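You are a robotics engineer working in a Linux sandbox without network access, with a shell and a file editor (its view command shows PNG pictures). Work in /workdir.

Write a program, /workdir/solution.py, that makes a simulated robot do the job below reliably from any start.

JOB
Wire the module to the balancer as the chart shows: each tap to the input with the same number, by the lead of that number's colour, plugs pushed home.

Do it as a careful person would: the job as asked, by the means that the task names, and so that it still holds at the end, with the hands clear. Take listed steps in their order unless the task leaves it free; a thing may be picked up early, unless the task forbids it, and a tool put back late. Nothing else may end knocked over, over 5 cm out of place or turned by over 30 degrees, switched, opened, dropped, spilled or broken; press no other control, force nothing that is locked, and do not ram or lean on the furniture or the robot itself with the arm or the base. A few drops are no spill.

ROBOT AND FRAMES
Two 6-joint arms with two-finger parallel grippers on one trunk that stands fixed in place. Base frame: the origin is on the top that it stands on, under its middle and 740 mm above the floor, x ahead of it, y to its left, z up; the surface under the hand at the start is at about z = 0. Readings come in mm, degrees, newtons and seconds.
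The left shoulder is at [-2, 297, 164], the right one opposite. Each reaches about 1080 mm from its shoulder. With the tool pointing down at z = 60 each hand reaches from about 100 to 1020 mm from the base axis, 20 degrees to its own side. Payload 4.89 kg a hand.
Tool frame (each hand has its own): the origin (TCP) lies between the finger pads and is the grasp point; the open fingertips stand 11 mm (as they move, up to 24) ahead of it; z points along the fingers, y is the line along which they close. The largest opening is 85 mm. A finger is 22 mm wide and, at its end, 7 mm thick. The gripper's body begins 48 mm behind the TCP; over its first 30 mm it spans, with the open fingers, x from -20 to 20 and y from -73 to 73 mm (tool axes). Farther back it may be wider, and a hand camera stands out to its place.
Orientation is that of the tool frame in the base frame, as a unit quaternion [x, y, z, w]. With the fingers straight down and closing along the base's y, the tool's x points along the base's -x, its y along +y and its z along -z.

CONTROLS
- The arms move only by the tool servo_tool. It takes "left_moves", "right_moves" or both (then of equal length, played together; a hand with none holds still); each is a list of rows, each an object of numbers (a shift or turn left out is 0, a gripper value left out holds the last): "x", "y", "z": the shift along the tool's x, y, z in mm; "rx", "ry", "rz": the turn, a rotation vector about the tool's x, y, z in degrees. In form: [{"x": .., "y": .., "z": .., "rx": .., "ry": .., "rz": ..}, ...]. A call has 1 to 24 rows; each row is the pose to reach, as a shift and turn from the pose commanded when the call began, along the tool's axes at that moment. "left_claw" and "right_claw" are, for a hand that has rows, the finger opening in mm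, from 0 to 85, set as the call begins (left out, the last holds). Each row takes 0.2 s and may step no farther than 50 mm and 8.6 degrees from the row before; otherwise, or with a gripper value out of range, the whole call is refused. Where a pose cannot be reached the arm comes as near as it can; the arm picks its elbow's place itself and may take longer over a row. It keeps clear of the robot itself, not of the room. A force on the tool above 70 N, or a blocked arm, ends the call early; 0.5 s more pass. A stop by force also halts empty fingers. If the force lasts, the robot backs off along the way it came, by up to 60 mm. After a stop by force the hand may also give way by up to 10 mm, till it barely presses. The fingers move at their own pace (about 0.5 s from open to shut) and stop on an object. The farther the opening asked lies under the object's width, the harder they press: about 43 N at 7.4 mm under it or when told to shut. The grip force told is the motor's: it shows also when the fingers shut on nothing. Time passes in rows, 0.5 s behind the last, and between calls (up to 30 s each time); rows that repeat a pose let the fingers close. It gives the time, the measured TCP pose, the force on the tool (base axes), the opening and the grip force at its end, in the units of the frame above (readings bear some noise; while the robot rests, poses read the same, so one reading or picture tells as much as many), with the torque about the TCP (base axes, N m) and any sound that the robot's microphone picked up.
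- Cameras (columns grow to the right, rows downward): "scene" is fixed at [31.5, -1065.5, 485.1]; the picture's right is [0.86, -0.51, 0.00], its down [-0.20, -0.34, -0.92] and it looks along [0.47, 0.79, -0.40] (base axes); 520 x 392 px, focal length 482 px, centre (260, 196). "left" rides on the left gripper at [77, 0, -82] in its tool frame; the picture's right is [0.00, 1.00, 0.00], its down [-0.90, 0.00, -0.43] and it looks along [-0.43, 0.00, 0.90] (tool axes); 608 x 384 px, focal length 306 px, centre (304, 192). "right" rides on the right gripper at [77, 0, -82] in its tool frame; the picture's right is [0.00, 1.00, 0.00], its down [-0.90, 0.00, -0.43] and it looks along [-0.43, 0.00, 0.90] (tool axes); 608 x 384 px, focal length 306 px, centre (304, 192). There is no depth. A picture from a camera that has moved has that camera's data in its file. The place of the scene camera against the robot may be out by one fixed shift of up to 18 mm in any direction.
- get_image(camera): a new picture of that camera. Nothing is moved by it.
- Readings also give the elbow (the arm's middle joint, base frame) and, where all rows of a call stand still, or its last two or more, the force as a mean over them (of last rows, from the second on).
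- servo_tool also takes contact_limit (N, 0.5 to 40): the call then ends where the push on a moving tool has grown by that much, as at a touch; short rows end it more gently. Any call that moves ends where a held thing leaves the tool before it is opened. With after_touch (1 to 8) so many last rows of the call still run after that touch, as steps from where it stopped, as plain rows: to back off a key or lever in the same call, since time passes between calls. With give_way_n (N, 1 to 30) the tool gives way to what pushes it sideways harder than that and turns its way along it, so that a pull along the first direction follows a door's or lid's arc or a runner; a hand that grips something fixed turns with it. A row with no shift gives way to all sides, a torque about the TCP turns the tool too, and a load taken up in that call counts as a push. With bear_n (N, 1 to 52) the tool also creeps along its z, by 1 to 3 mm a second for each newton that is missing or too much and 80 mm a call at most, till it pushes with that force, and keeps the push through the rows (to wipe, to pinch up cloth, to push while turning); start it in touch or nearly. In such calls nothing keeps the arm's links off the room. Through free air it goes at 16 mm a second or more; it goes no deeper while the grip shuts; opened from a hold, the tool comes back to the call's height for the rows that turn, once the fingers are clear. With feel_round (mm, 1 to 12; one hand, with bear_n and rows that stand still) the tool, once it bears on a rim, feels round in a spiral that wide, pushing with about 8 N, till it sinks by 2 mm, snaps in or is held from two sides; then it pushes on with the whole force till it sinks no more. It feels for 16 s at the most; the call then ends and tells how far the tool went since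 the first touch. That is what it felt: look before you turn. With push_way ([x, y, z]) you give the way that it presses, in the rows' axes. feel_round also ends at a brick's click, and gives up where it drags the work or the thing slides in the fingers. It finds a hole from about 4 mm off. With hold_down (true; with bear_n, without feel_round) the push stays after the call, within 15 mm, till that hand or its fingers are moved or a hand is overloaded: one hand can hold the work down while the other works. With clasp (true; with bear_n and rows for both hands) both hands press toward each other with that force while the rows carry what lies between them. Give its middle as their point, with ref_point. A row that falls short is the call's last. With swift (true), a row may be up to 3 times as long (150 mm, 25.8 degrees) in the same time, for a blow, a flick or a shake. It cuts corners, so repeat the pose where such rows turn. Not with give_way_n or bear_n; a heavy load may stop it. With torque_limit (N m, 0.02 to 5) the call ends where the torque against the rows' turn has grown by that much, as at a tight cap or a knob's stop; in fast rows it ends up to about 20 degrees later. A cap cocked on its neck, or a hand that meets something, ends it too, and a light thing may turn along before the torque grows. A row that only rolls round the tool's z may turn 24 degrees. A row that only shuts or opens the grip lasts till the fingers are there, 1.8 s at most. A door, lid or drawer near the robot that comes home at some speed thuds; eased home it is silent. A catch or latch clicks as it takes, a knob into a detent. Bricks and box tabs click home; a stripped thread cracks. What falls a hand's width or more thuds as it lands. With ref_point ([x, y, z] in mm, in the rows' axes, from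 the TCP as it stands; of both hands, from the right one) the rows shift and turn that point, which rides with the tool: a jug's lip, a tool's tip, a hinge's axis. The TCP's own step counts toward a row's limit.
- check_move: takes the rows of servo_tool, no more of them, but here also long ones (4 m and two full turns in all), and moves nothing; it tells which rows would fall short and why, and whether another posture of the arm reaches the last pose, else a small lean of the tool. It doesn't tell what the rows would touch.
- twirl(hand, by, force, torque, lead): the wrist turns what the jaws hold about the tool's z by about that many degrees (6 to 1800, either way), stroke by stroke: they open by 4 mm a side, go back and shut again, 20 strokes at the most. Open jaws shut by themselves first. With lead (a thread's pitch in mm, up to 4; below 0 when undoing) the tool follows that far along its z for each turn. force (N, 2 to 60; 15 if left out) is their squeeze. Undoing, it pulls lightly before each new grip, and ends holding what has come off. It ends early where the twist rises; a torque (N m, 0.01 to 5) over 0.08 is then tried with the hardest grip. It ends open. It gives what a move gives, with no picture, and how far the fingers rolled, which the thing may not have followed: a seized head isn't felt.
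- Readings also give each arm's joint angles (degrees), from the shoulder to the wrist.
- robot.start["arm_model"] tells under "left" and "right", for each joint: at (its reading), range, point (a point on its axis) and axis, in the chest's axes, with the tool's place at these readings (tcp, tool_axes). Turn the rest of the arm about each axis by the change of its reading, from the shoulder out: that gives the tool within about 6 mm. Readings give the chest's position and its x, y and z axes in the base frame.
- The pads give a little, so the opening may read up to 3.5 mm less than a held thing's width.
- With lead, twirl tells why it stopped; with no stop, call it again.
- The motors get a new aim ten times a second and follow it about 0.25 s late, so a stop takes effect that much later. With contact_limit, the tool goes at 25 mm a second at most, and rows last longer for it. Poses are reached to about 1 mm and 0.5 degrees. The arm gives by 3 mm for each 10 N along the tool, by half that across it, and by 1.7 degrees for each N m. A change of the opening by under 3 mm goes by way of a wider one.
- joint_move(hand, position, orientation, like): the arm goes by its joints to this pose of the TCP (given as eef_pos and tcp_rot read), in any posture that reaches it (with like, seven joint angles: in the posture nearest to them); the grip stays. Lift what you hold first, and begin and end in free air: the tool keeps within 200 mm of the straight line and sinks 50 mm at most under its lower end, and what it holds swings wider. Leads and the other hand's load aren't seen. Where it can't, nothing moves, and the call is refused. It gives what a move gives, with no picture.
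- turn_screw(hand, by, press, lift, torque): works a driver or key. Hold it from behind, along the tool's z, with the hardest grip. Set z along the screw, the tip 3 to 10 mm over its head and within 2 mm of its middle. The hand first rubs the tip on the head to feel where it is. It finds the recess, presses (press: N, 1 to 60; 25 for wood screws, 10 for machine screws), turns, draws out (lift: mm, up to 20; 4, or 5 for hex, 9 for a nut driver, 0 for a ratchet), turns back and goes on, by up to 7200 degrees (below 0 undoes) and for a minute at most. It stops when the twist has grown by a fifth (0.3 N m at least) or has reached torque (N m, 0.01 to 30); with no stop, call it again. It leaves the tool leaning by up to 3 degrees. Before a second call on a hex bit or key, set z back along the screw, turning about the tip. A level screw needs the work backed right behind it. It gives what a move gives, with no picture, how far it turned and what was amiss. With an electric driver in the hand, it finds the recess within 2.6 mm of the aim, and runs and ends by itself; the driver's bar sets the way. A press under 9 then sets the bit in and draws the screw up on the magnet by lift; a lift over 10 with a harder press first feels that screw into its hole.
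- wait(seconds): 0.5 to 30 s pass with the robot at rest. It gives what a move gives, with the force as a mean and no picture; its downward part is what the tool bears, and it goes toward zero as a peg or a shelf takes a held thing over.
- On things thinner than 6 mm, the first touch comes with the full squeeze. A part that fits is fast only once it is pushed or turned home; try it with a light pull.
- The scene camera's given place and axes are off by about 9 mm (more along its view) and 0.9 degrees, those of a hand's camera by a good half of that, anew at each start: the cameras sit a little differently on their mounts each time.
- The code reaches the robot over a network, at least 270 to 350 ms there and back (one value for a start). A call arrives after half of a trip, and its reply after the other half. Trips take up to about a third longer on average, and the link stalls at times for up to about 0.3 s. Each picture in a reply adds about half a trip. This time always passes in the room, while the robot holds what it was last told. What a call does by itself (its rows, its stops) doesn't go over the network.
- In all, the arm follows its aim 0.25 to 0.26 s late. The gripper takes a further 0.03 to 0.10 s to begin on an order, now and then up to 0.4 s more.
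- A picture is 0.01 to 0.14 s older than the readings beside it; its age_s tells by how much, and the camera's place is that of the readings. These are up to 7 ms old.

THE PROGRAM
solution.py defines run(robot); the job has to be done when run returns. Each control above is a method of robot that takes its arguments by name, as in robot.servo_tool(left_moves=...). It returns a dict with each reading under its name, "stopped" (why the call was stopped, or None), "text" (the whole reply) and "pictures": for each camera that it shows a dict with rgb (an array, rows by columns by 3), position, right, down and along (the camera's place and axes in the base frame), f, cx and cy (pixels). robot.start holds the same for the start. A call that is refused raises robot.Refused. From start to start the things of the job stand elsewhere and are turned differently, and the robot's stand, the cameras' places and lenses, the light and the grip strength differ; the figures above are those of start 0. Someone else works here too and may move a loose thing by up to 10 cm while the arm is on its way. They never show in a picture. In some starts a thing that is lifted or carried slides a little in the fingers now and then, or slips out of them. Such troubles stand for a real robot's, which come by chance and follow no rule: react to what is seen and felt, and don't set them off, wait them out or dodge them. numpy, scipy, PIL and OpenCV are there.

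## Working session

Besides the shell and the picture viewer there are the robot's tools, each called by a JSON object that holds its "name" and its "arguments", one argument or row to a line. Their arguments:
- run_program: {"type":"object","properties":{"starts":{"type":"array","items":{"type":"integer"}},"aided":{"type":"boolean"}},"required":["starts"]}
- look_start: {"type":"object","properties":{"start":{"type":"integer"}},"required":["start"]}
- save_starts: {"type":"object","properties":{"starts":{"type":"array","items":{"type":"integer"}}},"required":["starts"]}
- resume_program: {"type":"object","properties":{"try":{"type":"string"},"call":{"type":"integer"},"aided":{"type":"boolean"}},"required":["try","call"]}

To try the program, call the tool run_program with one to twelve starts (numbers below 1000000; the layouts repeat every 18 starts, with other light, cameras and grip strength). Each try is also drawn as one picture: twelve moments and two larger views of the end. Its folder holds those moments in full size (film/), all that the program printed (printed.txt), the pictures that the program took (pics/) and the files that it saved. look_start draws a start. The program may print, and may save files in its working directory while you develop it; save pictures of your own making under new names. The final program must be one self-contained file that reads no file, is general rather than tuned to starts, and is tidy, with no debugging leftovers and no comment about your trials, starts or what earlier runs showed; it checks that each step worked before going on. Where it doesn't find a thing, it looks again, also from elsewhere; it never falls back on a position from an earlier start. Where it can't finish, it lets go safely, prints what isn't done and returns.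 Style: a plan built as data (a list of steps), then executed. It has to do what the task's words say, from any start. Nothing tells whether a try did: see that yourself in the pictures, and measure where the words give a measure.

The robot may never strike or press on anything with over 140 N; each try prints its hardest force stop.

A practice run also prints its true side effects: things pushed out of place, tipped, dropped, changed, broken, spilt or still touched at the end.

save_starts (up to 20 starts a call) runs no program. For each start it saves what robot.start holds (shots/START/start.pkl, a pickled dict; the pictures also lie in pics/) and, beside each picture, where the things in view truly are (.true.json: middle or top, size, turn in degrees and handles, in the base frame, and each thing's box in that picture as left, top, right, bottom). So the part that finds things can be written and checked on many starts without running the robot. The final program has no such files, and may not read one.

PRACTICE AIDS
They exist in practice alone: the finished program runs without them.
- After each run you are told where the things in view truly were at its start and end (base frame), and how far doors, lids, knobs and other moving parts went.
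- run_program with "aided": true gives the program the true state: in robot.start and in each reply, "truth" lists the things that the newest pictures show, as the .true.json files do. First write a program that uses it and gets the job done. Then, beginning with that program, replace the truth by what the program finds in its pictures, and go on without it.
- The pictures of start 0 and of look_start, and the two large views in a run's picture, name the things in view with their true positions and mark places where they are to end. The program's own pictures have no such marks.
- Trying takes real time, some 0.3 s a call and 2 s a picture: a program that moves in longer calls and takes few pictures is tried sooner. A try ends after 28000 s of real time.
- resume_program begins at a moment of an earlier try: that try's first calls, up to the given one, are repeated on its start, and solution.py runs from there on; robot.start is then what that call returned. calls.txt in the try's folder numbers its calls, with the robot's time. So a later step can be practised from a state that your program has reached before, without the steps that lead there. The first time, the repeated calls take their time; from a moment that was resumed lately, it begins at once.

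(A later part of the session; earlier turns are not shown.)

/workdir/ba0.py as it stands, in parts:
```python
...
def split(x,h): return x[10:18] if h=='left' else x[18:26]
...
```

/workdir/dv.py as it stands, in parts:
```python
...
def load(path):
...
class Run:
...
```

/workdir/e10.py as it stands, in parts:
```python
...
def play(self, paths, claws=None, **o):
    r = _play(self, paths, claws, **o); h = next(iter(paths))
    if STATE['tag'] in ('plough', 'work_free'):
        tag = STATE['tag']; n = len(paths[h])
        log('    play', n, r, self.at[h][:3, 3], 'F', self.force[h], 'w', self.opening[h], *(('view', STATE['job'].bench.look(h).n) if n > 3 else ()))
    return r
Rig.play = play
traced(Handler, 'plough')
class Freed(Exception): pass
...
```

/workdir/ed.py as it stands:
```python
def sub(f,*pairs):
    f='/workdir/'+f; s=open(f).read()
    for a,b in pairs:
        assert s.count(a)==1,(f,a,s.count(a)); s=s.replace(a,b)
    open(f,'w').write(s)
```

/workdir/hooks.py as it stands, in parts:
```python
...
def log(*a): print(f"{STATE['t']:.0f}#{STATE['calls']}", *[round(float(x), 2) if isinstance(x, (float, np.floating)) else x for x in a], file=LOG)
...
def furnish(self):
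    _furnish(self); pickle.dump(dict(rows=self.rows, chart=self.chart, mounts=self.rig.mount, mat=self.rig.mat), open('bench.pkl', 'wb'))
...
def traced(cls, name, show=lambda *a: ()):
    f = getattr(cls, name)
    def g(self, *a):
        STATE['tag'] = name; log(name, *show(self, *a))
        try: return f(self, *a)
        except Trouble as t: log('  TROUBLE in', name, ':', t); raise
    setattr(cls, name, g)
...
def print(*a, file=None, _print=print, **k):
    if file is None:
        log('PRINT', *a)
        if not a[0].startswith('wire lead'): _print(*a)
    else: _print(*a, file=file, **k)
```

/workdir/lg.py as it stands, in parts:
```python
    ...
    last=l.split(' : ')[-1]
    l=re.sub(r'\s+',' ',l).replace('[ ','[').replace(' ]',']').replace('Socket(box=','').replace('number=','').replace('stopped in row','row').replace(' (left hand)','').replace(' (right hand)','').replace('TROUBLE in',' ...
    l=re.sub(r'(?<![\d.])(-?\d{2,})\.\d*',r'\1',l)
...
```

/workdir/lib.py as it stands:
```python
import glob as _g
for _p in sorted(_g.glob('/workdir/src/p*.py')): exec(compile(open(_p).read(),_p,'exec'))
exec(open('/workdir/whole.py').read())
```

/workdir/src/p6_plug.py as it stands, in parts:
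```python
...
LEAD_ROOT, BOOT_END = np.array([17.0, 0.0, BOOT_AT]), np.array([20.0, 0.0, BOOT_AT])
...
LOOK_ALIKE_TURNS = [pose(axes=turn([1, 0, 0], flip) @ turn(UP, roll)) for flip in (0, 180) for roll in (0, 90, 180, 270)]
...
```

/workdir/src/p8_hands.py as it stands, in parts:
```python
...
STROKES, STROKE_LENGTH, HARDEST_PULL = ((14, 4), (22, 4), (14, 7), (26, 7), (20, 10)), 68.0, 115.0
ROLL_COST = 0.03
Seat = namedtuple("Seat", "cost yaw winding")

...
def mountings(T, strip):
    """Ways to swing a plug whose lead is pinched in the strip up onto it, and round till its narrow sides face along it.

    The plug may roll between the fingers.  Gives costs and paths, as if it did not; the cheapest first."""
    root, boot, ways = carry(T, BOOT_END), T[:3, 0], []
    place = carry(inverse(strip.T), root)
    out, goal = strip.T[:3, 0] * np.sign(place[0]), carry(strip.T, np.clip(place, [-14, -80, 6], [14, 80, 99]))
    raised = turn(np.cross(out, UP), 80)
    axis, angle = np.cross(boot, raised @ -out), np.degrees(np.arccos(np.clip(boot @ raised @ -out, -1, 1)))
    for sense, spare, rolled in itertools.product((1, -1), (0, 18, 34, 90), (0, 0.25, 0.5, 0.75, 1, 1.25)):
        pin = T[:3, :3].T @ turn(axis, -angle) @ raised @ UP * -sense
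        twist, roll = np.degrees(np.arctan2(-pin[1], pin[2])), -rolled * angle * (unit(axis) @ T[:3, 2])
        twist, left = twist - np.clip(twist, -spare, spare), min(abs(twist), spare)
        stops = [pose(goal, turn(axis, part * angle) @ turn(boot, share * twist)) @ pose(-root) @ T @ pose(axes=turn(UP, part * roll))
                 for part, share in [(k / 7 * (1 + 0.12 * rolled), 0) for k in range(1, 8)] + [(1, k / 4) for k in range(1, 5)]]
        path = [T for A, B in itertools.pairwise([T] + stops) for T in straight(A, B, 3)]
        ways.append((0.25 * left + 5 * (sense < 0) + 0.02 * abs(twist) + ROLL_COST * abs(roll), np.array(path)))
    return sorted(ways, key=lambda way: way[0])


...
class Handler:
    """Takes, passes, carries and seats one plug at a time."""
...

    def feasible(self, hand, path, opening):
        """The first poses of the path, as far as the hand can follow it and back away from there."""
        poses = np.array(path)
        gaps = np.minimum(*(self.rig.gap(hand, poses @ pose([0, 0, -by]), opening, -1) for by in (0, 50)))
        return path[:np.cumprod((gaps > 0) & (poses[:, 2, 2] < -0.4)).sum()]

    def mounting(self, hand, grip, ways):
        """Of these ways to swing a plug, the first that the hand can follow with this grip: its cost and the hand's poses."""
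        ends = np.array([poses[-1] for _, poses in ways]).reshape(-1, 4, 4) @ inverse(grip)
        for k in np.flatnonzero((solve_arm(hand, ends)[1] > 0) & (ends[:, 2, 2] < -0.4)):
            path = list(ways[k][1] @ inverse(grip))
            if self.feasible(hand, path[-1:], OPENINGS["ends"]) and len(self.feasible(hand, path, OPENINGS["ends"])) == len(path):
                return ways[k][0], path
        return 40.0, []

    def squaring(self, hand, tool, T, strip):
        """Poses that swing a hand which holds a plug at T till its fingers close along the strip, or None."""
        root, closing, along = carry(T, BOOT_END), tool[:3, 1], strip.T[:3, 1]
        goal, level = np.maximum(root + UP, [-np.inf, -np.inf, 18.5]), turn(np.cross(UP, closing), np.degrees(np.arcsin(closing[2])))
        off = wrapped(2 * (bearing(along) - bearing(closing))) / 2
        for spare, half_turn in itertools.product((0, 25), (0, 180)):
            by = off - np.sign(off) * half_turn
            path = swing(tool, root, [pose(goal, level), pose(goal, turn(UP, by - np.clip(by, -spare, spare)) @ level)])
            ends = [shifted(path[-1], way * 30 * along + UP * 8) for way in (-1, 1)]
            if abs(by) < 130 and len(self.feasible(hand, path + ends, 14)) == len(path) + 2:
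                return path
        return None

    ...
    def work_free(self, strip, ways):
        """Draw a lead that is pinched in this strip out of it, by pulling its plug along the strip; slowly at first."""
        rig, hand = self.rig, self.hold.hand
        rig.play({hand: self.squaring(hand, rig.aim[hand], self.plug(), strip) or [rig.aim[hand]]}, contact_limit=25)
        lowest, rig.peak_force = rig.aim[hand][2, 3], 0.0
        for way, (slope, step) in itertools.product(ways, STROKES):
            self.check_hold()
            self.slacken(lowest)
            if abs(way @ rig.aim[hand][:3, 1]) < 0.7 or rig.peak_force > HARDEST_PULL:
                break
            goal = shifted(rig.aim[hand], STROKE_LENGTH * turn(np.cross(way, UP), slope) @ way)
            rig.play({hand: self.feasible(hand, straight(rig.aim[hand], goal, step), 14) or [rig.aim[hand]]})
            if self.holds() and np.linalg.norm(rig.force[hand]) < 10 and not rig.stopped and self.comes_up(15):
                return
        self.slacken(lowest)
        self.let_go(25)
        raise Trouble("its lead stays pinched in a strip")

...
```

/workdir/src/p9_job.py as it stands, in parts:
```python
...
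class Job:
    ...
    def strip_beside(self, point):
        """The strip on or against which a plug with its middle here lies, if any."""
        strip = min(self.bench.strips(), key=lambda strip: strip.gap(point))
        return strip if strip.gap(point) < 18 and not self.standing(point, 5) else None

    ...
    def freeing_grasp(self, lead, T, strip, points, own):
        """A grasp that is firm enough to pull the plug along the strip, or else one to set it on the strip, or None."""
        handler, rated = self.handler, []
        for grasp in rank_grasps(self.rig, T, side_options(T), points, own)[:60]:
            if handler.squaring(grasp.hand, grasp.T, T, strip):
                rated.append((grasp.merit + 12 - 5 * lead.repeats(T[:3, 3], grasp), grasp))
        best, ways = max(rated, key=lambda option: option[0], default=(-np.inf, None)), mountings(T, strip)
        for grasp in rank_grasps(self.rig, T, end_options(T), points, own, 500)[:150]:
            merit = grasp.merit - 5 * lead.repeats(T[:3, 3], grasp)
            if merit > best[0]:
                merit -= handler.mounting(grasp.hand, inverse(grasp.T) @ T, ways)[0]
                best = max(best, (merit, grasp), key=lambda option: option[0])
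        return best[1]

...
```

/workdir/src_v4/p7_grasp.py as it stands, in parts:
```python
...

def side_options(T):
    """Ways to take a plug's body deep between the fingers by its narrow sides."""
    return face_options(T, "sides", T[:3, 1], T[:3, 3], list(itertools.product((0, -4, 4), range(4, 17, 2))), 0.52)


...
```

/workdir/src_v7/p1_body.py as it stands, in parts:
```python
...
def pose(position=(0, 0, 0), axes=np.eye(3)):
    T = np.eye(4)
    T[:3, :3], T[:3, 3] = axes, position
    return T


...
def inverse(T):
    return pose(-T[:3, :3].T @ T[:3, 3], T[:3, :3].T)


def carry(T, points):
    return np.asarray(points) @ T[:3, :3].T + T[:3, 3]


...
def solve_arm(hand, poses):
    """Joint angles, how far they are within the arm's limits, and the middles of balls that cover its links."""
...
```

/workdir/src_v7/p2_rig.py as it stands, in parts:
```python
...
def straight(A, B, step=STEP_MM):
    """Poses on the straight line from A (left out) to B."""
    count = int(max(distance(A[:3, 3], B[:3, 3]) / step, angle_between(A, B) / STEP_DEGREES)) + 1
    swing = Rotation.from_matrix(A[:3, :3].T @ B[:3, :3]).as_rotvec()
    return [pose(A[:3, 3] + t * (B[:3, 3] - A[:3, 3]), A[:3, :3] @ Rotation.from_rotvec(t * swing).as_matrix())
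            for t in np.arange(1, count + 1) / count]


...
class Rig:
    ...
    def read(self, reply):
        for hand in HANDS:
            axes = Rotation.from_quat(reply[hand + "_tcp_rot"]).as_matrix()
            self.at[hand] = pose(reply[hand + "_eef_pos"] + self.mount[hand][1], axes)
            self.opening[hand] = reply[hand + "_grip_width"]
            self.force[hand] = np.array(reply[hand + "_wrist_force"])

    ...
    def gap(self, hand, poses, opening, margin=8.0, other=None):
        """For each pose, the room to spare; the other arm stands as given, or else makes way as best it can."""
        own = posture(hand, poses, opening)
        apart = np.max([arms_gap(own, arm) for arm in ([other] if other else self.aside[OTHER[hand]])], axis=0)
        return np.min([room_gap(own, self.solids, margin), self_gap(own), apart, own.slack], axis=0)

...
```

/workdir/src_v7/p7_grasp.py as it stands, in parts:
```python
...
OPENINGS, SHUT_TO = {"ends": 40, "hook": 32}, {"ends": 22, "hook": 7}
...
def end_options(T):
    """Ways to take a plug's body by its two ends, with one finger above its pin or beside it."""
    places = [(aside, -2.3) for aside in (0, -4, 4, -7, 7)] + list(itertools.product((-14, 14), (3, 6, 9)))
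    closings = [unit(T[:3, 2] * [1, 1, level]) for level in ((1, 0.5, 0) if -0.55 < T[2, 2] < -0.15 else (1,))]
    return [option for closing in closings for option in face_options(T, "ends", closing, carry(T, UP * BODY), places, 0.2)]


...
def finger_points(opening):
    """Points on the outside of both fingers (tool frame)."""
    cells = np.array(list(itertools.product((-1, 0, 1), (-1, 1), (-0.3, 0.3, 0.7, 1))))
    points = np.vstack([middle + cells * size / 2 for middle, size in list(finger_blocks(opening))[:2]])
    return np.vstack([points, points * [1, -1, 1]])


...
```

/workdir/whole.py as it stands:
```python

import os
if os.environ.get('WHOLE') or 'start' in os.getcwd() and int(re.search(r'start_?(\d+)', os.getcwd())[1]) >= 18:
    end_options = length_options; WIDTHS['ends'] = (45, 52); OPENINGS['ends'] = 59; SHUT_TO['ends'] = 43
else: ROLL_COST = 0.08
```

```bash
cd /workdir && cat > t43.py <<'E'
from dv import *
S=pickle.load(open('snags.pkl','rb'))
for name,colour,T,points,own,rows,ns in S:
    if name.startswith('024') or int(name.split('start')[1])>18: continue
    r=Run(name); r.b.rows=rows; r.b.furnish(); rig=r.rig
    job=Job.__new__(Job); job.rig,job.bench=rig,r.b
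    strip=job.strip_beside(T[:3,3]); T=min((T @ roll for roll in LOOK_ALIKE_TURNS[:4]), key=lambda T: max(strip.gap(carry(T, LEAD_ROOT)), 5))
    O=end_options(T); 
    rooms=[(round(strip.gap(carry(t,finger_points(o))).min(),1),round(carry(t,finger_points(o))[:,2].min(),1),round(np.degrees(np.arccos(-t[2,2])))) for k,t,o,c in O]
    print(name,colour,len(O),'axis gap',strip.gap(carry(T,[[0,0,-16],[0,0,34]])).round(1),'z',carry(T,[[0,0,-16],[0,0,34]])[:,2].round(1),[tuple(map(float,x)) for x in sorted(rooms)[::-1][:8:2]])
E
WHOLE=1 python3 t43.py
```

```text
017_start1 green 0 axis gap [16.   8.3] z [21.9  0.9] []
017_start2 yellow 28 axis gap [13.4  5.9] z [ 8.4 13.2] [(-3.7, 5.3, 5.0), (-3.7, 3.3, 5.0), (-3.9, 2.4, 13.0), (-4.2, 3.7, 13.0)]
017_start3 white 20 axis gap [ 8.4 11. ] z [ 8.  13.3] [(-0.2, 4.8, 6.0), (-0.2, 2.8, 6.0), (-2.3, 3.2, 13.0), (-3.2, 4.8, 6.0)]
017_start3 yellow 6 axis gap [ 7.8 24.8] z [ 6.7 21.1] [(-4.6, 1.5, 17.0), (-7.4, 1.5, 17.0), (-9.8, 1.5, 17.0)]
017_start5 white 50 axis gap [ 8.1 17.2] z [ 9.6 14. ] [(-1.8, 2.5, 5.0), (-1.9, 6.5, 5.0), (-1.9, 4.5, 5.0), (-2.0, 3.7, 13.0)]
017_start9 blue 28 axis gap [ 8.5 10.1] z [12.8  8.3] [(0.2, 5.3, 5.0), (0.2, 3.3, 5.0), (-0.1, 2.4, 13.0), (-1.6, 3.6, 13.0)]
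015_start8 black 28 axis gap [16.9 10.2] z [25.5  9.3] [(0.6, 1.1, 22.0), (0.4, 3.8, 19.0), (0.4, 1.9, 19.0), (-1.7, 2.3, 22.0)]
015_start12 green 130 axis gap [17.6 26.5] z [15.9 13.4] [(12.3, 2.9, 36.0), (12.0, 10.8, 3.0), (12.0, 8.8, 3.0), (11.9, 6.8, 3.0)]
```

```bash
cd /workdir && sed -i '/whole.py/d' lib.py && rm whole.py && python3 - <<'E'
from ed import sub
s=open('src/p7_grasp.py').read()
a=s.index('def length_options'); b=s.index('def side_options')
open('src/p7_grasp.py','w').write(s[:a]+s[b:])
sub('src/p8_hands.py',("ROLL_COST = 0.03\n",""),("ROLL_COST *","0.08 *"),
('''        ends = np.array([poses[-1] for _, poses in ways]).reshape(-1, 4, 4) @ inverse(grip)
        for k in np.flatnonzero((solve_arm(hand, ends)[1] > 0) & (ends[:, 2, 2] < -0.4)):
            path = list(ways[k][1] @ inverse(grip))
            if self.feasible(hand, path[-1:], OPENINGS["ends"]) and len(self.feasible(hand, path, OPENINGS["ends"])) == len(path):
                return ways[k][0], path
''','''        ends = np.array([poses[-1] for _, poses in ways]) @ inverse(grip)
        for k in np.flatnonzero(self.clear(hand, ends, OPENINGS["ends"]))[:8]:
            path = ways[k][1] @ inverse(grip)
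            if self.clear(hand, path[2::2], OPENINGS["ends"]).all():
                return ways[k][0], list(path)
'''),
('''    def feasible(self, hand, path, opening):
        """The first poses of the path, as far as the hand can follow it and back away from there."""
        poses = np.array(path)
        gaps = np.minimum(*(self.rig.gap(hand, poses @ pose([0, 0, -by]), opening, -1) for by in (0, 50)))
        return path[:np.cumprod((gaps > 0) & (poses[:, 2, 2] < -0.4)).sum()]
''','''    def clear(self, hand, poses, opening):
        """For each pose, whether the hand can take it and back away from there."""
        poses = np.array(poses)
        gaps = np.minimum(*(self.rig.gap(hand, poses @ pose([0, 0, -by]), opening, -1) for by in (0, 50)))
        return (gaps > 0) & (poses[:, 2, 2] < -0.4)
'''),
("len(self.feasible(hand, path + ends, 14)) == len(path) + 2","self.clear(hand, path + ends, 14).all()"),
('''            rig.play({hand: self.feasible(hand, straight(rig.aim[hand], goal, step), 14) or [rig.aim[hand]]})
''','''            path = straight(rig.aim[hand], goal, step)
            rig.play({hand: path[:np.cumprod(self.clear(hand, path, 14)).sum()] or [rig.aim[hand]]})
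'''))
sub('src/p9_job.py',("            if merit > best[0]:\n                merit -=","            if merit - ways[0][0] > best[0]:\n                merit -="))
sub('e10.py',("('plough', 'work_free')","('set_on', 'work_free')"),("traced(Handler, 'plough')","""traced(Handler, 'set_on')
_mounting = Handler.mounting
def mounting(self, hand, grip, ways):
    c, p = _mounting(self, hand, grip, ways)
    if STATE['tag'] == 'set_on' and p: log('    mounting cost', c, 'slant', np.degrees(np.arccos(-p[-1][2, 2])), 'hinge left', np.degrees(np.arccos(-(p[-1] @ grip)[2, 0])) - 10, 'pin', (p[-1] @ grip)[:3, 2])
    return c, p
Handler.mounting = mounting"""))
E
python3 t37.py; python3 build.py hooks.py e10.py
```

```text
17_start1 green 3.1s ends right slant 18 merit -7 48 cost 6.5 24 slant 30 roll 25 pin(out 0.98 up -0.17) y.along 0.43
17_start2 yellow 0.9s ends right slant 25 merit 10 48 cost 8.1 30 slant 60 roll 15 pin(out 0.98 up -0.17) y.along 0.26
17_start3 white 2.4s ends right slant 13 merit -3 48 cost 6.1 26 slant 52 roll 37 pin(out 0.98 up -0.17) y.along 0.61
17_start3 yellow 0.9s ends left slant 17 merit 8 48 cost 7.2 26 slant 39 roll 23 pin(out 0.98 up -0.17) y.along 0.40
17_start5 white 1.2s ends left slant 13 merit 1 48 cost 10.5 27 slant 46 roll 43 pin(out -0.98 up 0.17) y.along 0.69
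17_start9 blue 1.0s ends right slant 5 merit 2 48 cost 7.5 27 slant 36 roll 17 pin(out 0.98 up -0.17) y.along 0.29
15_start8 black 3.8s ends left slant 49 merit 8 48 cost 1.6 26 slant 39 roll 80 pin(out 0.98 up -0.17) y.along 1.00
15_start12 green 1.8s ends right slant 24 merit -3 48 cost 11.5 30 slant 14 roll -27 pin(out 0.98 up -0.17) y.along 0.46
```

{"name": "run_program", "arguments": {
  "starts": [1,2,3,5,8,9,12]
}}

```text
start 1: the program ran to its end; ended at 422 s after 218 calls; force stops 0; side effects: none; picture: runs/030_start1/film.png
truly, at the start (base frame, mm): black lead middle [288.0, 301.0, 16.0]; black plug middle [430.0, 251.0, 31.0], turned 90.0 degrees; black plug middle [164.0, 235.0, 7.0], turned 8.0 degrees; brown lead middle [287.0, 331.0, 15.0]; brown plug middle [430.0, 293.0, 31.0], turned 90.0 degrees; red lead middle [269.0, 188.0, 10.0]; red plug middle [356.0, 199.0, 7.0], turned 41.0 degrees; red plug middle [151.0, 150.0, 7.0], turned -149.0 degrees; orange lead middle [298.0, 238.0, 12.0]; orange plug middle [430.0, 209.0, 31.0], turned 90.0 degrees; orange plug middle [185.0, 183.0, 31.0], turned 57.0 degrees; yellow lead middle [377.0, -319.0, 19.0]; yellow plug middle [501.0, -306.0, 7.0], turned 117.0 degrees; yellow plug middle [210.0, -309.0, 31.0], turned 90.0 degrees; green lead middle [318.0, -304.0, 11.0]; green plug middle [397.0, -316.0, 12.0], turned -63.0 degrees
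truly, at the end (base frame, mm): black plug middle [430.0, 251.0, 31.0], turned 90.0 degrees; brown plug middle [430.0, 293.0, 31.0], turned 90.0 degrees; orange plug middle [430.0, 209.0, 31.0], turned 90.0 degrees; yellow lead middle [367.0, -336.0, 17.0]; yellow plug middle [490.0, -318.0, 7.0], turned 114.0 degrees; yellow plug middle [210.0, -309.0, 31.0], turned 76.0 degrees; green lead middle [331.0, -286.0, 59.0]; green plug middle [393.0, -330.0, 21.0], turned -66.0 degrees; green plug middle [294.0, -190.0, 7.0], turned -66.0 degrees; blue lead middle [335.0, -439.0, 7.0]; blue plug middle [477.0, -441.0, 11.0], turned 114.0 degrees; blue plug middle [205.0, -449.0, 7.0], turned -153.0 degrees; white lead middle [377.0, -364.0, 17.0]; white plug middle [498.0, -363.0, 7.0], turned 89.0 degrees; white plug middle [210.0, -351.0, 31.0], turned 88.0 degrees; battery module middle [429.0, -97.0, 50.0], turned -92.0 degrees
dev time limit

start 2: the program ran to its end; ended at 421 s after 199 calls; force stops 0; side effects: tap lead yellow b is still touched; picture: runs/030_start2/film.png
truly, at the start (base frame, mm): black lead middle [402.0, 141.0, 15.0]; black plug middle [530.0, 90.0, 7.0], turned 61.0 degrees; black plug middle [236.0, 93.0, 31.0], turned 129.0 degrees; brown lead middle [255.0, 162.0, 5.0]; brown plug middle [373.0, 85.0, 10.0], turned 92.0 degrees; brown plug middle [103.0, 160.0, 7.0], turned -22.0 degrees; red lead middle [407.0, 64.0, 13.0]; red plug middle [538.0, -7.0, 8.0], turned 161.0 degrees; red plug middle [303.0, 39.0, 7.0], turned 160.0 degrees; orange lead middle [314.0, 104.0, 19.0]; orange plug middle [480.0, 59.0, 31.0], turned 90.0 degrees; orange plug middle [215.0, 50.0, 12.0], turned -87.0 degrees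; yellow lead middle [413.0, -466.0, 24.0]; yellow plug middle [543.0, -459.0, 7.0], turned 5.0 degrees; green lead middle [275.0, -349.0, 42.0]; blue lead middle [329.0, -660.0, 5.0]
truly, at the end (base frame, mm): black lead middle [402.0, 141.0, 15.0]; black plug middle [530.0, 90.0, 7.0], turned 61.0 degrees; black plug middle [236.0, 93.0, 31.0], turned 129.0 degrees; brown lead middle [255.0, 162.0, 5.0]; brown plug middle [373.0, 85.0, 10.0], turned 92.0 degrees; brown plug middle [103.0, 160.0, 7.0], turned -22.0 degrees; red lead middle [407.0, 64.0, 13.0]; red plug middle [303.0, 39.0, 7.0], turned 160.0 degrees; orange lead middle [314.0, 104.0, 19.0]; orange plug middle [480.0, 59.0, 31.0], turned 90.0 degrees; orange plug middle [215.0, 50.0, 12.0], turned -87.0 degrees; yellow lead middle [317.0, -154.0, 38.0]; yellow plug middle [353.0, -192.0, 13.0], turned -40.0 degrees; yellow plug middle [256.0, -213.0, 81.0], turned 88.0 degrees; green lead middle [279.0, -346.0, 24.0]; green plug middle [326.0, -268.0, 7.0], turned 169.0 degrees
dev time limit

start 3: the program ran to its end; ended at 421 s after 199 calls; force stops 1, the hardest at 70 N; side effects: tap lead white a is still touched; tap lead white b is still touched; tap lead white is still touched; picture: runs/030_start3/film.png
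truly, at the start (base frame, mm): black lead middle [446.0, 332.0, 22.0]; black plug middle [564.0, 306.0, 7.0], turned -160.0 degrees; black plug middle [260.0, 301.0, 31.0], turned 90.0 degrees; brown lead middle [403.0, 402.0, 8.0]; brown plug middle [485.0, 419.0, 8.0], turned 7.0 degrees; red lead middle [424.0, 182.0, 4.0]; red plug middle [487.0, 171.0, 10.0], turned -26.0 degrees; red plug middle [343.0, 79.0, 7.0], turned 68.0 degrees; orange lead middle [401.0, 321.0, 15.0]; orange plug middle [545.0, 285.0, 7.0], turned -176.0 degrees; orange plug middle [260.0, 259.0, 31.0], turned 89.0 degrees; yellow lead middle [406.0, -256.0, 21.0]; yellow plug middle [531.0, -272.0, 7.0], turned -167.0 degrees; yellow plug middle [223.0, -257.0, 14.0], turned -60.0 degrees; green lead middle [377.0, -213.0, 21.0]; green plug middle [541.0, -188.0, 8.0], turned -133.0 degrees
truly, at the end (base frame, mm): black lead middle [446.0, 332.0, 22.0]; black plug middle [564.0, 306.0, 7.0], turned -160.0 degrees; black plug middle [260.0, 301.0, 31.0], turned 90.0 degrees; brown lead middle [403.0, 402.0, 8.0]; brown plug middle [485.0, 419.0, 8.0], turned 7.0 degrees; brown plug middle [260.0, 343.0, 31.0], turned 90.0 degrees; red lead middle [424.0, 182.0, 4.0]; orange lead middle [401.0, 321.0, 15.0]; orange plug middle [545.0, 285.0, 7.0], turned -176.0 degrees; orange plug middle [260.0, 259.0, 31.0], turned 89.0 degrees; yellow lead middle [393.0, -200.0, 15.0]; yellow plug middle [516.0, -183.0, 21.0], turned 79.0 degrees; yellow plug middle [225.0, -269.0, 26.0], turned -161.0 degrees; green lead middle [382.0, -204.0, 20.0]; green plug middle [551.0, -187.0, 7.0], turned -136.0 degrees; green plug middle [249.0, -154.0, 8.0], turned 3.0 degrees
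dev time limit

start 5: the program ran to its end; ended at 333 s after 169 calls; force stops 1, the hardest at 70 N; side effects: none; picture: runs/030_start5/film.png
truly, at the start (base frame, mm): black lead middle [320.0, 410.0, 12.0]; black plug middle [430.0, 351.0, 31.0], turned 90.0 degrees; black plug middle [210.0, 351.0, 31.0], turned 90.0 degrees; brown lead middle [383.0, 424.0, 10.0]; brown plug middle [490.0, 370.0, 7.0], turned -149.0 degrees; brown plug middle [210.0, 393.0, 31.0], turned 90.0 degrees; red lead middle [367.0, 302.0, 18.0]; red plug middle [359.0, 233.0, 8.0], turned -35.0 degrees; red plug middle [263.0, 280.0, 7.0], turned 25.0 degrees; orange lead middle [370.0, 322.0, 18.0]; orange plug middle [504.0, 297.0, 7.0], turned -111.0 degrees; orange plug middle [210.0, 309.0, 31.0], turned 90.0 degrees; yellow lead middle [271.0, -248.0, 21.0]; yellow plug middle [430.0, -209.0, 31.0], turned 90.0 degrees; yellow plug middle [131.0, -208.0, 7.0], turned -20.0 degrees; green lead middle [272.0, -205.0, 20.0]
truly, at the end (base frame, mm): black lead middle [320.0, 410.0, 12.0]; black plug middle [430.0, 351.0, 31.0], turned 90.0 degrees; black plug middle [210.0, 351.0, 31.0], turned 90.0 degrees; brown lead middle [383.0, 424.0, 10.0]; brown plug middle [490.0, 370.0, 7.0], turned -149.0 degrees; brown plug middle [210.0, 393.0, 31.0], turned 90.0 degrees; red lead middle [367.0, 302.0, 18.0]; red plug middle [359.0, 233.0, 8.0], turned -35.0 degrees; red plug middle [263.0, 280.0, 7.0], turned 25.0 degrees; orange lead middle [370.0, 322.0, 18.0]; orange plug middle [504.0, 297.0, 7.0], turned -111.0 degrees; orange plug middle [210.0, 309.0, 31.0], turned 90.0 degrees; yellow lead middle [264.0, -221.0, 20.0]; yellow plug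 middle [430.0, -209.0, 31.0], turned 69.0 degrees; yellow plug middle [111.0, -203.0, 7.0], turned 144.0 degrees; green lead middle [273.0, -205.0, 20.0]

start 8: the program ran to its end; ended at 224 s after 106 calls; force stops 0; side effects: none; picture: runs/030_start8/film.png
truly, at the start (base frame, mm): black lead middle [384.0, 354.0, 13.0]; black plug middle [516.0, 309.0, 17.0], turned 27.0 degrees; black plug middle [260.0, 301.0, 31.0], turned 90.0 degrees; brown lead middle [366.0, 348.0, 12.0]; brown plug middle [482.0, 400.0, 9.0], turned -32.0 degrees; brown plug middle [186.0, 292.0, 8.0], turned 9.0 degrees; red lead middle [434.0, 221.0, 11.0]; red plug middle [530.0, 183.0, 7.0], turned -115.0 degrees; red plug middle [392.0, 196.0, 7.0], turned 104.0 degrees; orange lead middle [395.0, 260.0, 24.0]; orange plug middle [543.0, 282.0, 7.0], turned -169.0 degrees; orange plug middle [228.0, 237.0, 25.0], turned 0.0 degrees; yellow lead middle [418.0, -312.0, 23.0]; yellow plug middle [543.0, -281.0, 7.0], turned -149.0 degrees; yellow plug middle [260.0, -259.0, 31.0], turned 90.0 degrees; green lead middle [437.0, -207.0, 29.0]
truly, at the end (base frame, mm): black lead middle [355.0, 326.0, 13.0]; black plug middle [376.0, 314.0, 7.0], turned 48.0 degrees; black plug middle [260.0, 301.0, 31.0], turned 96.0 degrees; brown lead middle [365.0, 371.0, 12.0]; brown plug middle [491.0, 408.0, 8.0], turned -42.0 degrees; brown plug middle [200.0, 297.0, 8.0], turned 28.0 degrees; red lead middle [434.0, 221.0, 11.0]; red plug middle [530.0, 184.0, 7.0], turned -115.0 degrees; red plug middle [392.0, 196.0, 7.0], turned 105.0 degrees; orange lead middle [399.0, 260.0, 24.0]; orange plug middle [547.0, 276.0, 7.0], turned 161.0 degrees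; orange plug middle [232.0, 238.0, 25.0], turned -1.0 degrees; yellow lead middle [418.0, -312.0, 23.0]; yellow plug middle [543.0, -281.0, 7.0], turned -149.0 degrees; yellow plug middle [260.0, -259.0, 31.0], turned 90.0 degrees; green lead middle [437.0, -207.0, 29.0]

start 9: the program ran to its end; ended at 267 s after 159 calls; force stops 1, the hardest at 70 N; side effects: none; picture: runs/030_start9/film.png
truly, at the start (base frame, mm): black lead middle [336.0, 245.0, 16.0]; black plug middle [480.0, 201.0, 31.0], turned 90.0 degrees; black plug middle [191.0, 181.0, 8.0], turned 30.0 degrees; brown lead middle [247.0, 227.0, 16.0]; brown plug middle [363.0, 125.0, 10.0], turned 128.0 degrees; brown plug middle [116.0, 279.0, 7.0], turned -80.0 degrees; red lead middle [359.0, 116.0, 24.0]; red plug middle [523.0, 122.0, 8.0], turned 126.0 degrees; orange lead middle [370.0, 218.0, 12.0]; orange plug middle [480.0, 159.0, 31.0], turned 90.0 degrees; orange plug middle [260.0, 159.0, 31.0], turned 90.0 degrees; yellow lead middle [370.0, -418.0, 12.0]; yellow plug middle [480.0, -359.0, 31.0], turned 90.0 degrees; yellow plug middle [260.0, -359.0, 31.0], turned 90.0 degrees; green lead middle [416.0, -284.0, 18.0]; green plug middle [568.0, -338.0, 7.0], turned 108.0 degrees
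truly, at the end (base frame, mm): black lead middle [336.0, 245.0, 16.0]; black plug middle [480.0, 201.0, 31.0], turned 90.0 degrees; black plug middle [191.0, 181.0, 8.0], turned 30.0 degrees; brown lead middle [247.0, 227.0, 16.0]; brown plug middle [363.0, 125.0, 10.0], turned 128.0 degrees; red lead middle [359.0, 116.0, 24.0]; red plug middle [523.0, 122.0, 8.0], turned 126.0 degrees; orange lead middle [370.0, 218.0, 12.0]; orange plug middle [480.0, 159.0, 31.0], turned 90.0 degrees; orange plug middle [260.0, 159.0, 31.0], turned 90.0 degrees; yellow lead middle [370.0, -418.0, 12.0]; yellow plug middle [480.0, -359.0, 31.0], turned 90.0 degrees; yellow plug middle [260.0, -359.0, 31.0], turned 90.0 degrees; green lead middle [416.0, -284.0, 18.0]; green plug middle [568.0, -338.0, 7.0], turned 108.0 degrees; green plug middle [316.0, -262.0, 7.0], turned -39.0 degrees

start 12: the program ran to its end; ended at 278 s after 155 calls; force stops 0; side effects: none; picture: runs/030_start12/film.png
truly, at the start (base frame, mm): black lead middle [298.0, 507.0, 17.0]; black plug middle [480.0, 501.0, 31.0], turned 90.0 degrees; brown lead middle [354.0, 637.0, 5.0]; brown plug middle [526.0, 622.0, 7.0], turned 152.0 degrees; brown plug middle [211.0, 621.0, 7.0], turned -74.0 degrees; red lead middle [301.0, 458.0, 12.0]; red plug middle [371.0, 375.0, 7.0], turned 145.0 degrees; orange lead middle [311.0, 468.0, 21.0]; orange plug middle [480.0, 459.0, 31.0], turned 90.0 degrees; orange plug middle [214.0, 466.0, 9.0], turned -91.0 degrees; yellow lead middle [314.0, -86.0, 22.0]; yellow plug middle [480.0, -59.0, 31.0], turned 90.0 degrees; yellow plug middle [184.0, -62.0, 7.0], turned 83.0 degrees; green lead middle [333.0, 35.0, 23.0]; green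 plug middle [451.0, 8.0, 16.0], turned -36.0 degrees; green plug middle [192.0, 76.0, 7.0], turned 91.0 degrees
truly, at the end (base frame, mm): black lead middle [298.0, 507.0, 17.0]; black plug middle [480.0, 501.0, 31.0], turned 90.0 degrees; brown lead middle [354.0, 637.0, 5.0]; brown plug middle [526.0, 622.0, 7.0], turned 152.0 degrees; red lead middle [301.0, 458.0, 12.0]; red plug middle [371.0, 375.0, 7.0], turned 145.0 degrees; red plug middle [176.0, 407.0, 7.0], turned 4.0 degrees; orange lead middle [311.0, 468.0, 21.0]; orange plug middle [480.0, 459.0, 31.0], turned 90.0 degrees; orange plug middle [214.0, 466.0, 9.0], turned -91.0 degrees; yellow lead middle [314.0, -86.0, 21.0]; yellow plug middle [480.0, -59.0, 31.0], turned 89.0 degrees; green lead middle [389.0, -8.0, 19.0]; green plug middle [509.0, -42.0, 7.0], turned -8.0 degrees; green plug middle [224.0, 39.0, 7.0], turned 144.0 degrees; blue lead middle [323.0, -235.0, 3.0]
```

```bash
cd /workdir; echo 030 > cur; for s in 5 8 9 12; do echo "== $s"; grep -v "module\|label\|study\| free$\|TROUBLE" runs/030_start$s/log.txt | sed 's/stopped in row/row/; s/(right hand)//; s/(left hand)//' | cut -c1-170 | sed -n 1,48p; done
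```

```text
== 5
75#45   fit white [17, 18, 19] [ 177.7 -262.8   11.2] q 0.73 lead 0.02 pin z 0.09 boot z 0.27 root -3.46
79#46    . l [ 215.3 -250.1   84.4] F [0.4, -0.3, 0.3] w 85.2 left hand out of reach, approached as far as the arm can: row 3 (row 3: the arm would meet the other arm; sh
83#47    . l [ 216.2 -250.4   84.5] F [0.5, 0.0, 0.5] w 85.2 left hand out of reach, approached as far as the arm can: row 1 (row 1: the arm would meet the other arm; sho
93#51   fit white [17, 18, 19, 20] [ 177.7 -262.7   11.2] q 0.76 lead 0.04 pin z 0.1 boot z 0.27 root -3.39
93#51 seize ends left merit -1.55 open 40 slant 13.41 wound -18 -10 anchor [ 429.9 -251.1   40. ]
114#60    . l [ 160.8 -257.7   42.7] F [1.3, 2.1, -3.4] w 32.1 row 10 : LIMIT
115#61   comes up False w 32.1
115#61 set_on
115#61     mounting cost 10.61 slant 47.0 hinge left 38.13 pin [ 1.  -0.   0.2]
122#64     play 27 True [ 180.1 -269.4   60. ] F [ 3.5  4.  -8. ] w 32.1 view 21
125#65     play 1 True [ 179.8 -269.9   60.6] F [-0.1 -0.1  0.1] w 39.9
126#66     play 3 True [ 173.9 -230.7   99. ] F [ 0.  -0.1  0.7] w 39.9
158#81   fit white [24, 25, 26] [ 176.5 -264.7   17.8] q 0.5 lead 0.08 pin z 0.94 boot z -0.35 root -4.71
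158#81 seize sides left merit -11.81 open 22 slant 12.01 wound -16 177 anchor [ 429.9 -251.1   40. ]
175#86    . l [ 179.6 -266.5   53.5] F [-0.2, 0.6, 0.5] w 22.5 row 1 : LIMIT
177#88 PRINT wire lead: the fingers met something on the way in
202#102   fit white [29, 30, 31] [ 177.1 -264.7   17.6] q 0.52 lead 0.08 pin z 0.93 boot z -0.37 root -5.34
202#102 seize sides left merit -6.22 open 22 slant 12.01 wound -18 -177 anchor [ 429.9 -251.1   40. ]
208#104    . l [ 179.6 -266.9   49.8] F [-0.3, -0.1, 1.0] w 22.5 row 1 : LIMIT
211#106 PRINT wire lead: the fingers met something on the way in
240#121   fit white [34, 35, 36] [ 177.  -264.4   17.5] q 0.58 lead 0.07 pin z 0.93 boot z -0.37 root -5.34
240#121 seize sides left merit -13.12 open 22 slant 0.22 wound -16 178 anchor [ 429.9 -251.1   40. ]
255#127    . l [ 171.6 -262.9   24.3] F [-3.3, 0.9, 1.5] w 12.9 row 3 : LIMIT
256#128   comes up False w 12.9
256#128 work_free [-34.7 -33.7   3.8] 2 12.9 F [-9.4  3.1 -0.3]
258#129     play 3 True [ 171.3 -269.    24.3] F [-7.3  1.5 -7. ] w 12.9
259#130     play 1 True [ 170.3 -268.7   24.2] F [ -2.5   1.6 -10.8] w 12.9
262#131    . l [ 165.9 -294.5   32.4] F [-0.2, -0.1, -0.6] w 4.2 row 11 : the force on the tool passed its limit at 70 N (the readings are from after the stop)
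262#132     play 15 False [ 165.7 -293.9   32.2] F [-0.2 -0.1 -0.6] w 4.2 view 37
262#132 PRINT wire lead: the plug slipped in the left hand
262#132 give_up
265#134    . l [ 166.4 -294.9   80.3] F [-0.9, 0.0, -0.4] w 24.7 left hand out of reach, approached as far as the arm can: row 3 (row 3: the arm would meet the other arm;
267#135    . l [ 166.4 -294.9   80.1] F [0.2, 0.2, 0.8] w 24.7 left hand out of reach, approached as far as the arm can: row 1 (row 1: the arm would meet the other arm; s
268#136    . l [ 166.6 -294.8   82.3] F [0.5, -0.5, -0.3] w 24.7 left hand out of reach, approached as far as the arm can: row 1 (row 1: the arm would meet the other arm;
270#137    . l [ 166.6 -294.8   82.2] F [0.3, 0.5, 0.8] w 24.7 left hand out of reach, approached as far as the arm can: row 1 (row 1: the arm would meet the other arm; s
271#138    . l [ 166.6 -294.8   82.2] F [1.3, 0.1, -0.2] w 24.7 left hand out of reach, approached as far as the arm can: row 1 (row 1: the arm would meet the other arm; 
272#139    . l [ 166.6 -294.8   82.2] F [1.0, 0.4, 0.2] w 24.7 left hand out of reach, approached as far as the arm can: row 1 (row 1: the arm would meet the other arm; s
298#153   fit white [40, 41, 42] [ 174.5 -265.2   17.4] q 0.81 lead 0.11 pin z 0.73 boot z -0.21 root -3.9
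298#153 connect
298#153 seize lead right merit -6.8 open 19 slant 0.0 wound -24 -35 anchor [ 429.9 -251.1   40. ]
317#160 lift
319#161 put_down [ 285. -186.    3.]
321#162    . r [ 246.1 -263.3   96.2] F [-2.2, -1.2, -3.7] w 2.6 row 1 : LIMIT
321#162 put_down [ 285. -186.    3.]
322#163    . r [ 246.2 -262.9   97.2] F [-2.4, -1.8, -3.7] w 2.6 row 1 : LIMIT
322#163 PRINT wire lead: the right hand was stopped on its way
322#163 give_up
328#166 RESULT white NOT freed
== 8
64#39   fit black [16, 17, 18] [516.5 317.6  16.1] q 0.72 lead 0.01 pin z 0.05 boot z -0.09 root -1.96
69#41   fit black [16, 17, 18, 19] [516.8 317.5  16.2] q 0.74 lead 0.02 pin z 0.04 boot z -0.18 root -1.51
75#43   fit black [16, 17, 18, 19, 20] [516.5 317.5  16. ] q 0.77 lead 0.04 pin z 0.05 boot z -0.07 root -1.97
75#43 seize ends left merit 11.85 open 40 slant 12.34 wound -7 -9 anchor [259.5 300.2  40. ]
91#48   shut left ends 24.8
95#50 PRINT wire lead: the fingers shut to 24.8 mm
110#61   fit black [23, 24, 25] [516.3 316.   20.1] q 0.62 lead 0.06 pin z -0.34 boot z -0.14 root -1.98
110#61 seize ends left merit 1.26 open 40 slant 36.0 wound -11 -12 anchor [259.5 300.2  40. ]
128#67    . l [523.  313.8  53.1] F [-1.5, 1.7, -3.5] w 34.5 row 10 : LIMIT
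130#68   comes up False w 34.5
130#68 set_on
130#68     mounting cost 2.98 slant 26.97 hinge left 9.38 pin [ 1.  -0.  -0.2]
137#71     play 28 True [489.7 302.3  55.9] F [ 4.   2.8 -4.8] w 34.5 view 26
140#72     play 1 True [489.4 302.2  56.4] F [ 0.  -0.2  0.7] w 40.1
141#73     play 3 True [481.1 276.2 107.5] F [ 0.1  0.5 -0.1] w 40.1
161#84   fit black [29, 30, 31] [512.7 321.9  26.9] q 0.6 lead 0.07 pin z -0.3 boot z -0.57 root -0.29
161#84 seize sides left merit 19.67 open 22 slant 49.99 wound 1 -32 anchor [259.5 300.2  40. ]
180#92    . l [519.6 325.   37.5] F [0.6, -2.4, -3.8] w 12.8 row 5 : LIMIT
181#93   comes up False w 12.8
181#93 work_free [33.6 41.6 15. ] 2 12.8 F [-2.3  2.9  2.2]
187#95     play 22 True [495.7 312.1  50.3] F [-0.9  0.1  1.3] w 12.8 view 32
193#97     play 18 True [495.  378.6  66.4] F [-0.4  0.5 -0.2] w 12.8 view 33
199#99     play 23 True [495.1 379.5 115.2] F [ 0.3 -0.1 -0.2] w 12.8 view 34
199#99   comes up True w 12.8
199#99 put_down [346.4 303.2   3. ]
216#103 RESULT black FREED
223#106 cpu 41.56 MB 216
== 9
58#39   fit blue [16, 17, 18] [ 509.6 -426.5   12.1] q 0.93 lead 0.05 pin z -0.1 boot z 0.28 root -6.97
58#39 seize ends right merit 2.62 open 40 slant 5.62 wound 72 -57 anchor [ 259.6 -443.7   40. ]
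74#47    . r [ 516.4 -427.8   36.3] F [0.8, -0.6, -2.6] w 32.0 row 3 : LIMIT
75#48   comes up False w 32.0
75#48 set_on
75#48     mounting cost 7.39 slant 35.76 hinge left 62.41 pin [ 1.  -0.  -0.2]
82#51     play 27 True [ 489.8 -442.2   63.2] F [ 7.9 -0.3 -3. ] w 32.0 view 19
86#52     play 1 True [ 490.  -442.3   63. ] F [ 0.8  0.2 -0.1] w 39.7
87#53     play 3 True [ 495.4 -474.9  106.7] F [0.  1.1 0.2] w 39.7
104#64   fit blue [22, 23, 24] [ 493.  -419.1   33.9] q 0.87 lead 0.04 pin z -0.01 boot z -0.75 root -2.94
104#64 seize ends right merit 12.36 open 40 slant 12.01 wound 65 -58 anchor [ 259.6 -443.7   40. ]
117#70    . r [ 495.8 -414.9   58.8] F [1.5, 0.5, -4.5] w 32.2 row 4 : LIMIT
118#71   comes up False w 32.2
118#71 set_on
118#71     mounting cost 0.64 slant 30.95 hinge left 0.0 pin [ 1.  -0.  -0.2]
121#73     play 12 True [ 495.  -446.1   60.9] F [ 1.8  0.7 -3.5] w 32.2 view 25
125#74     play 1 True [ 495.5 -445.6   59.6] F [-0.3  0.1  0.3] w 39.9
126#75     play 3 True [ 505.3 -474.   109.8] F [ 0.  -0.1  0.4] w 39.9
142#86   fit blue [28, 29, 30] [ 495.1 -419.3   33.9] q 0.88 lead 0.04 pin z 0.01 boot z -0.77 root -3.0
142#86 seize ends right merit 12.46 open 40 slant 0.46 wound 56 -60 anchor [ 259.6 -443.7   40. ]
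155#92    . r [ 494.9 -417.6   60. ] F [1.1, -2.6, -4.5] w 32.5 row 5 : LIMIT
156#93   comes up False w 32.5
156#93 set_on
156#93     mounting cost 0.83 slant 41.68 hinge left 0.0 pin [ 1.  -0.  -0.2]
160#95     play 16 True [ 493.2 -449.9   59.5] F [ 3.9  1.6 -2.8] w 32.5 view 31
162#96     play 1 True [ 492.5 -450.3   60. ] F [-0.2 -0.6 -0.7] w 40.1
164#97     play 3 True [ 499.  -487.   100.4] F [ 0.8 -1.5 -0.7] w 40.1
179#108   fit blue [34, 35, 36] [ 494.8 -419.3   34.5] q 0.9 lead 0.02 pin z 0.07 boot z -0.86 root -3.54
182#110   fit blue [34, 35, 36, 37] [ 494.7 -419.5   34.4] q 0.91 lead 0.03 pin z 0.06 boot z -0.86 root -3.63
182#110 seize sides right merit 8.69 open 22 slant 38.18 wound 62 -78 anchor [ 259.6 -443.7   40. ]
196#118    . r [ 507.7 -417.8   50.3] F [0.7, 0.5, 1.1] w 22.1 row 1 : LIMIT
199#120    . r [ 506.2 -418.7   52.6] F [-1.3, -0.9, -4.2] w 13.3 row 5 : LIMIT
200#121   comes up False w 13.3
200#121 work_free [ 15.4 -37.8  23.7] 1 13.3 F [-1.1 -3.5 -1.8]
204#123     play 10 True [ 495.7 -431.3   57.9] F [ 0.  -4.1 -2.6] w 13.3 view 38
207#124    . r [ 496.7 -453.2   61. ] F [-0.2, 0.4, 0.4] w 4.3 row 11 : the force on the tool passed its limit at 70 N (the readings are from after the stop)
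207#125     play 17 False [ 496.8 -454.    61.8] F [-0.2  0.4  0.4] w 4.3 view 39
207#125 PRINT wire lead: the plug slipped in the right hand
207#125 give_up
224#139   fit blue [42, 43, 44] [ 513.9 -428.6   31.9] q 0.81 lead 0.16 pin z -0.94 boot z -0.28 root -1.01
224#139 seize sides right merit 14.9 open 22 slant 37.85 wound -6 -3 anchor [ 259.6 -443.7   40. ]
238#145    . r [ 518.1 -427.3   43.4] F [1.2, 0.4, -3.4] w 12.7 row 4 : LIMIT
239#146   comes up False w 12.7
239#146 work_free [ 33.5 -46.2  20.5] 1 12.7 F [ 4.2 -3.7 -0.1]
241#147     play 3 True [ 517.7 -427.7   44.7] F [ 2.9 -5.  -1.5] w 12.7
242#148     play 1 True [ 518.  -428.7   44.6] F [ 1.2 -1.7 -1.5] w 12.7
246#150     play 17 True [ 516.8 -495.8   62.8] F [ 0.1  0.3 -0.6] w 12.7 view 45
252#152     play 23 True [ 518.  -495.1  111.9] F [ 0.  -0.2 -0.6] w 12.7 view 46
== 12
64#40   fit green [16, 17, 18] [446.7  -0.7  15.7] q 0.85 lead 0.02 pin z -0.08 boot z 0.22 root -3.62
68#42   fit green [16, 17, 18, 19] [446.9  -0.6  15.8] q 0.9 lead 0.05 pin z -0.06 boot z 0.29 root -3.31
68#42 seize ends right merit -3.16 open 40 slant 24.27 wound -18 -152 anchor None
84#48    . r [461.1  -5.5  41.9] F [0.4, 0.2, -5.6] w 32.7 row 6 : LIMIT
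86#49   comes up False w 32.7
86#49 set_on
86#49     mounting cost 12.29 slant 58.79 hinge left 62.71 pin [ 1.  -0.   0.2]
90#50    . r [473.3 -10.6  49.6] F [-7.0, -0.5, -0.4] w 31.9 row 16 : LIMIT
90#51     play 27 False [473.5 -11.3  49.6] F [-7.  -0.5 -0.4] w 31.9 view 20
92#52     play 1 True [473.4 -11.2  49.2] F [-0.5  0.   0.2] w 40.1
94#53     play 3 True [515.4 -22.8  88.2] F [ 0.2  0.6 -0.6] w 40.1
109#64   fit green [23, 24, 25] [449.    0.3  31.5] q 0.83 lead 0.08 pin z -0.02 boot z -0.36 root 1.08
109#64 seize ends left merit 3.76 open 40 slant 24.03 wound 171 -28 anchor None
128#73    . l [444.1   3.9  53.5] F [1.9, -0.2, -2.9] w 32.0 row 4 : LIMIT
130#74   comes up False w 32.0
130#74 set_on
130#74     mounting cost 8.36 slant 20.24 hinge left 65.37 pin [-1.   0.  -0.2]
138#77     play 31 True [471.7 -13.1  65.5] F [-0.2  0.   0.1] w 32.0 view 26
144#78     play 1 True [471.5 -12.9  65.6] F [-0.5  0.  -0.3] w 40.2
145#79     play 3 True [463.1   3.8 116.3] F [-0.1  0.6  0.5] w 40.2
164#90   fit green [29, 30, 31] [463.  -26.9  29.9] q 0.83 lead 0.07 pin z 0.01 boot z 0.04 root 6.63
164#90 seize sides right merit -4.67 open 22 slant 2.2 wound -106 0 anchor [479.3 -17.6  40. ]
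176#96   shut right sides 18.5
179#98 PRINT wire lead: the fingers shut to 18.5 mm
196#109   fit green [34, 35, 36] [463.8 -25.1  29.8] q 0.81 lead 0.04 pin z 0.02 boot z 0.05 root 6.68
196#109 seize sides right merit 1.21 open 22 slant 2.6 wound -109 0 anchor [479.3 -17.6  40. ]
208#113    . r [463.3 -27.6  52.8] F [0.3, 0.1, 1.6] w 21.9 row 5 : LIMIT
211#115 PRINT wire lead: the fingers met something on the way in
226#126   fit green [39, 40, 41] [463.  -24.4  30.3] q 0.79 lead 0.03 pin z 0.01 boot z -0.03 root 5.78
226#126 seize sides right merit 3.34 open 22 slant 1.84 wound -111 0 anchor [479.3 -17.6  40. ]
236#130    . r [464.4 -27.9  53.5] F [0.0, 0.1, 3.0] w 22.0 row 5 : LIMIT
238#132 PRINT wire lead: the fingers met something on the way in
253#143   fit green [44, 45, 46] [463.1 -24.6  29.8] q 0.78 lead 0.03 pin z 0.03 boot z 0.02 root 6.42
253#143 seize sides right merit 3.68 open 22 slant 1.32 wound -111 0 anchor [479.3 -17.6  40. ]
267#149   shut right sides 15.0
270#151 PRINT wire lead: the fingers shut to 15.0 mm
270#151 RESULT green NOT freed
278#155 cpu 50.27 MB 217
```

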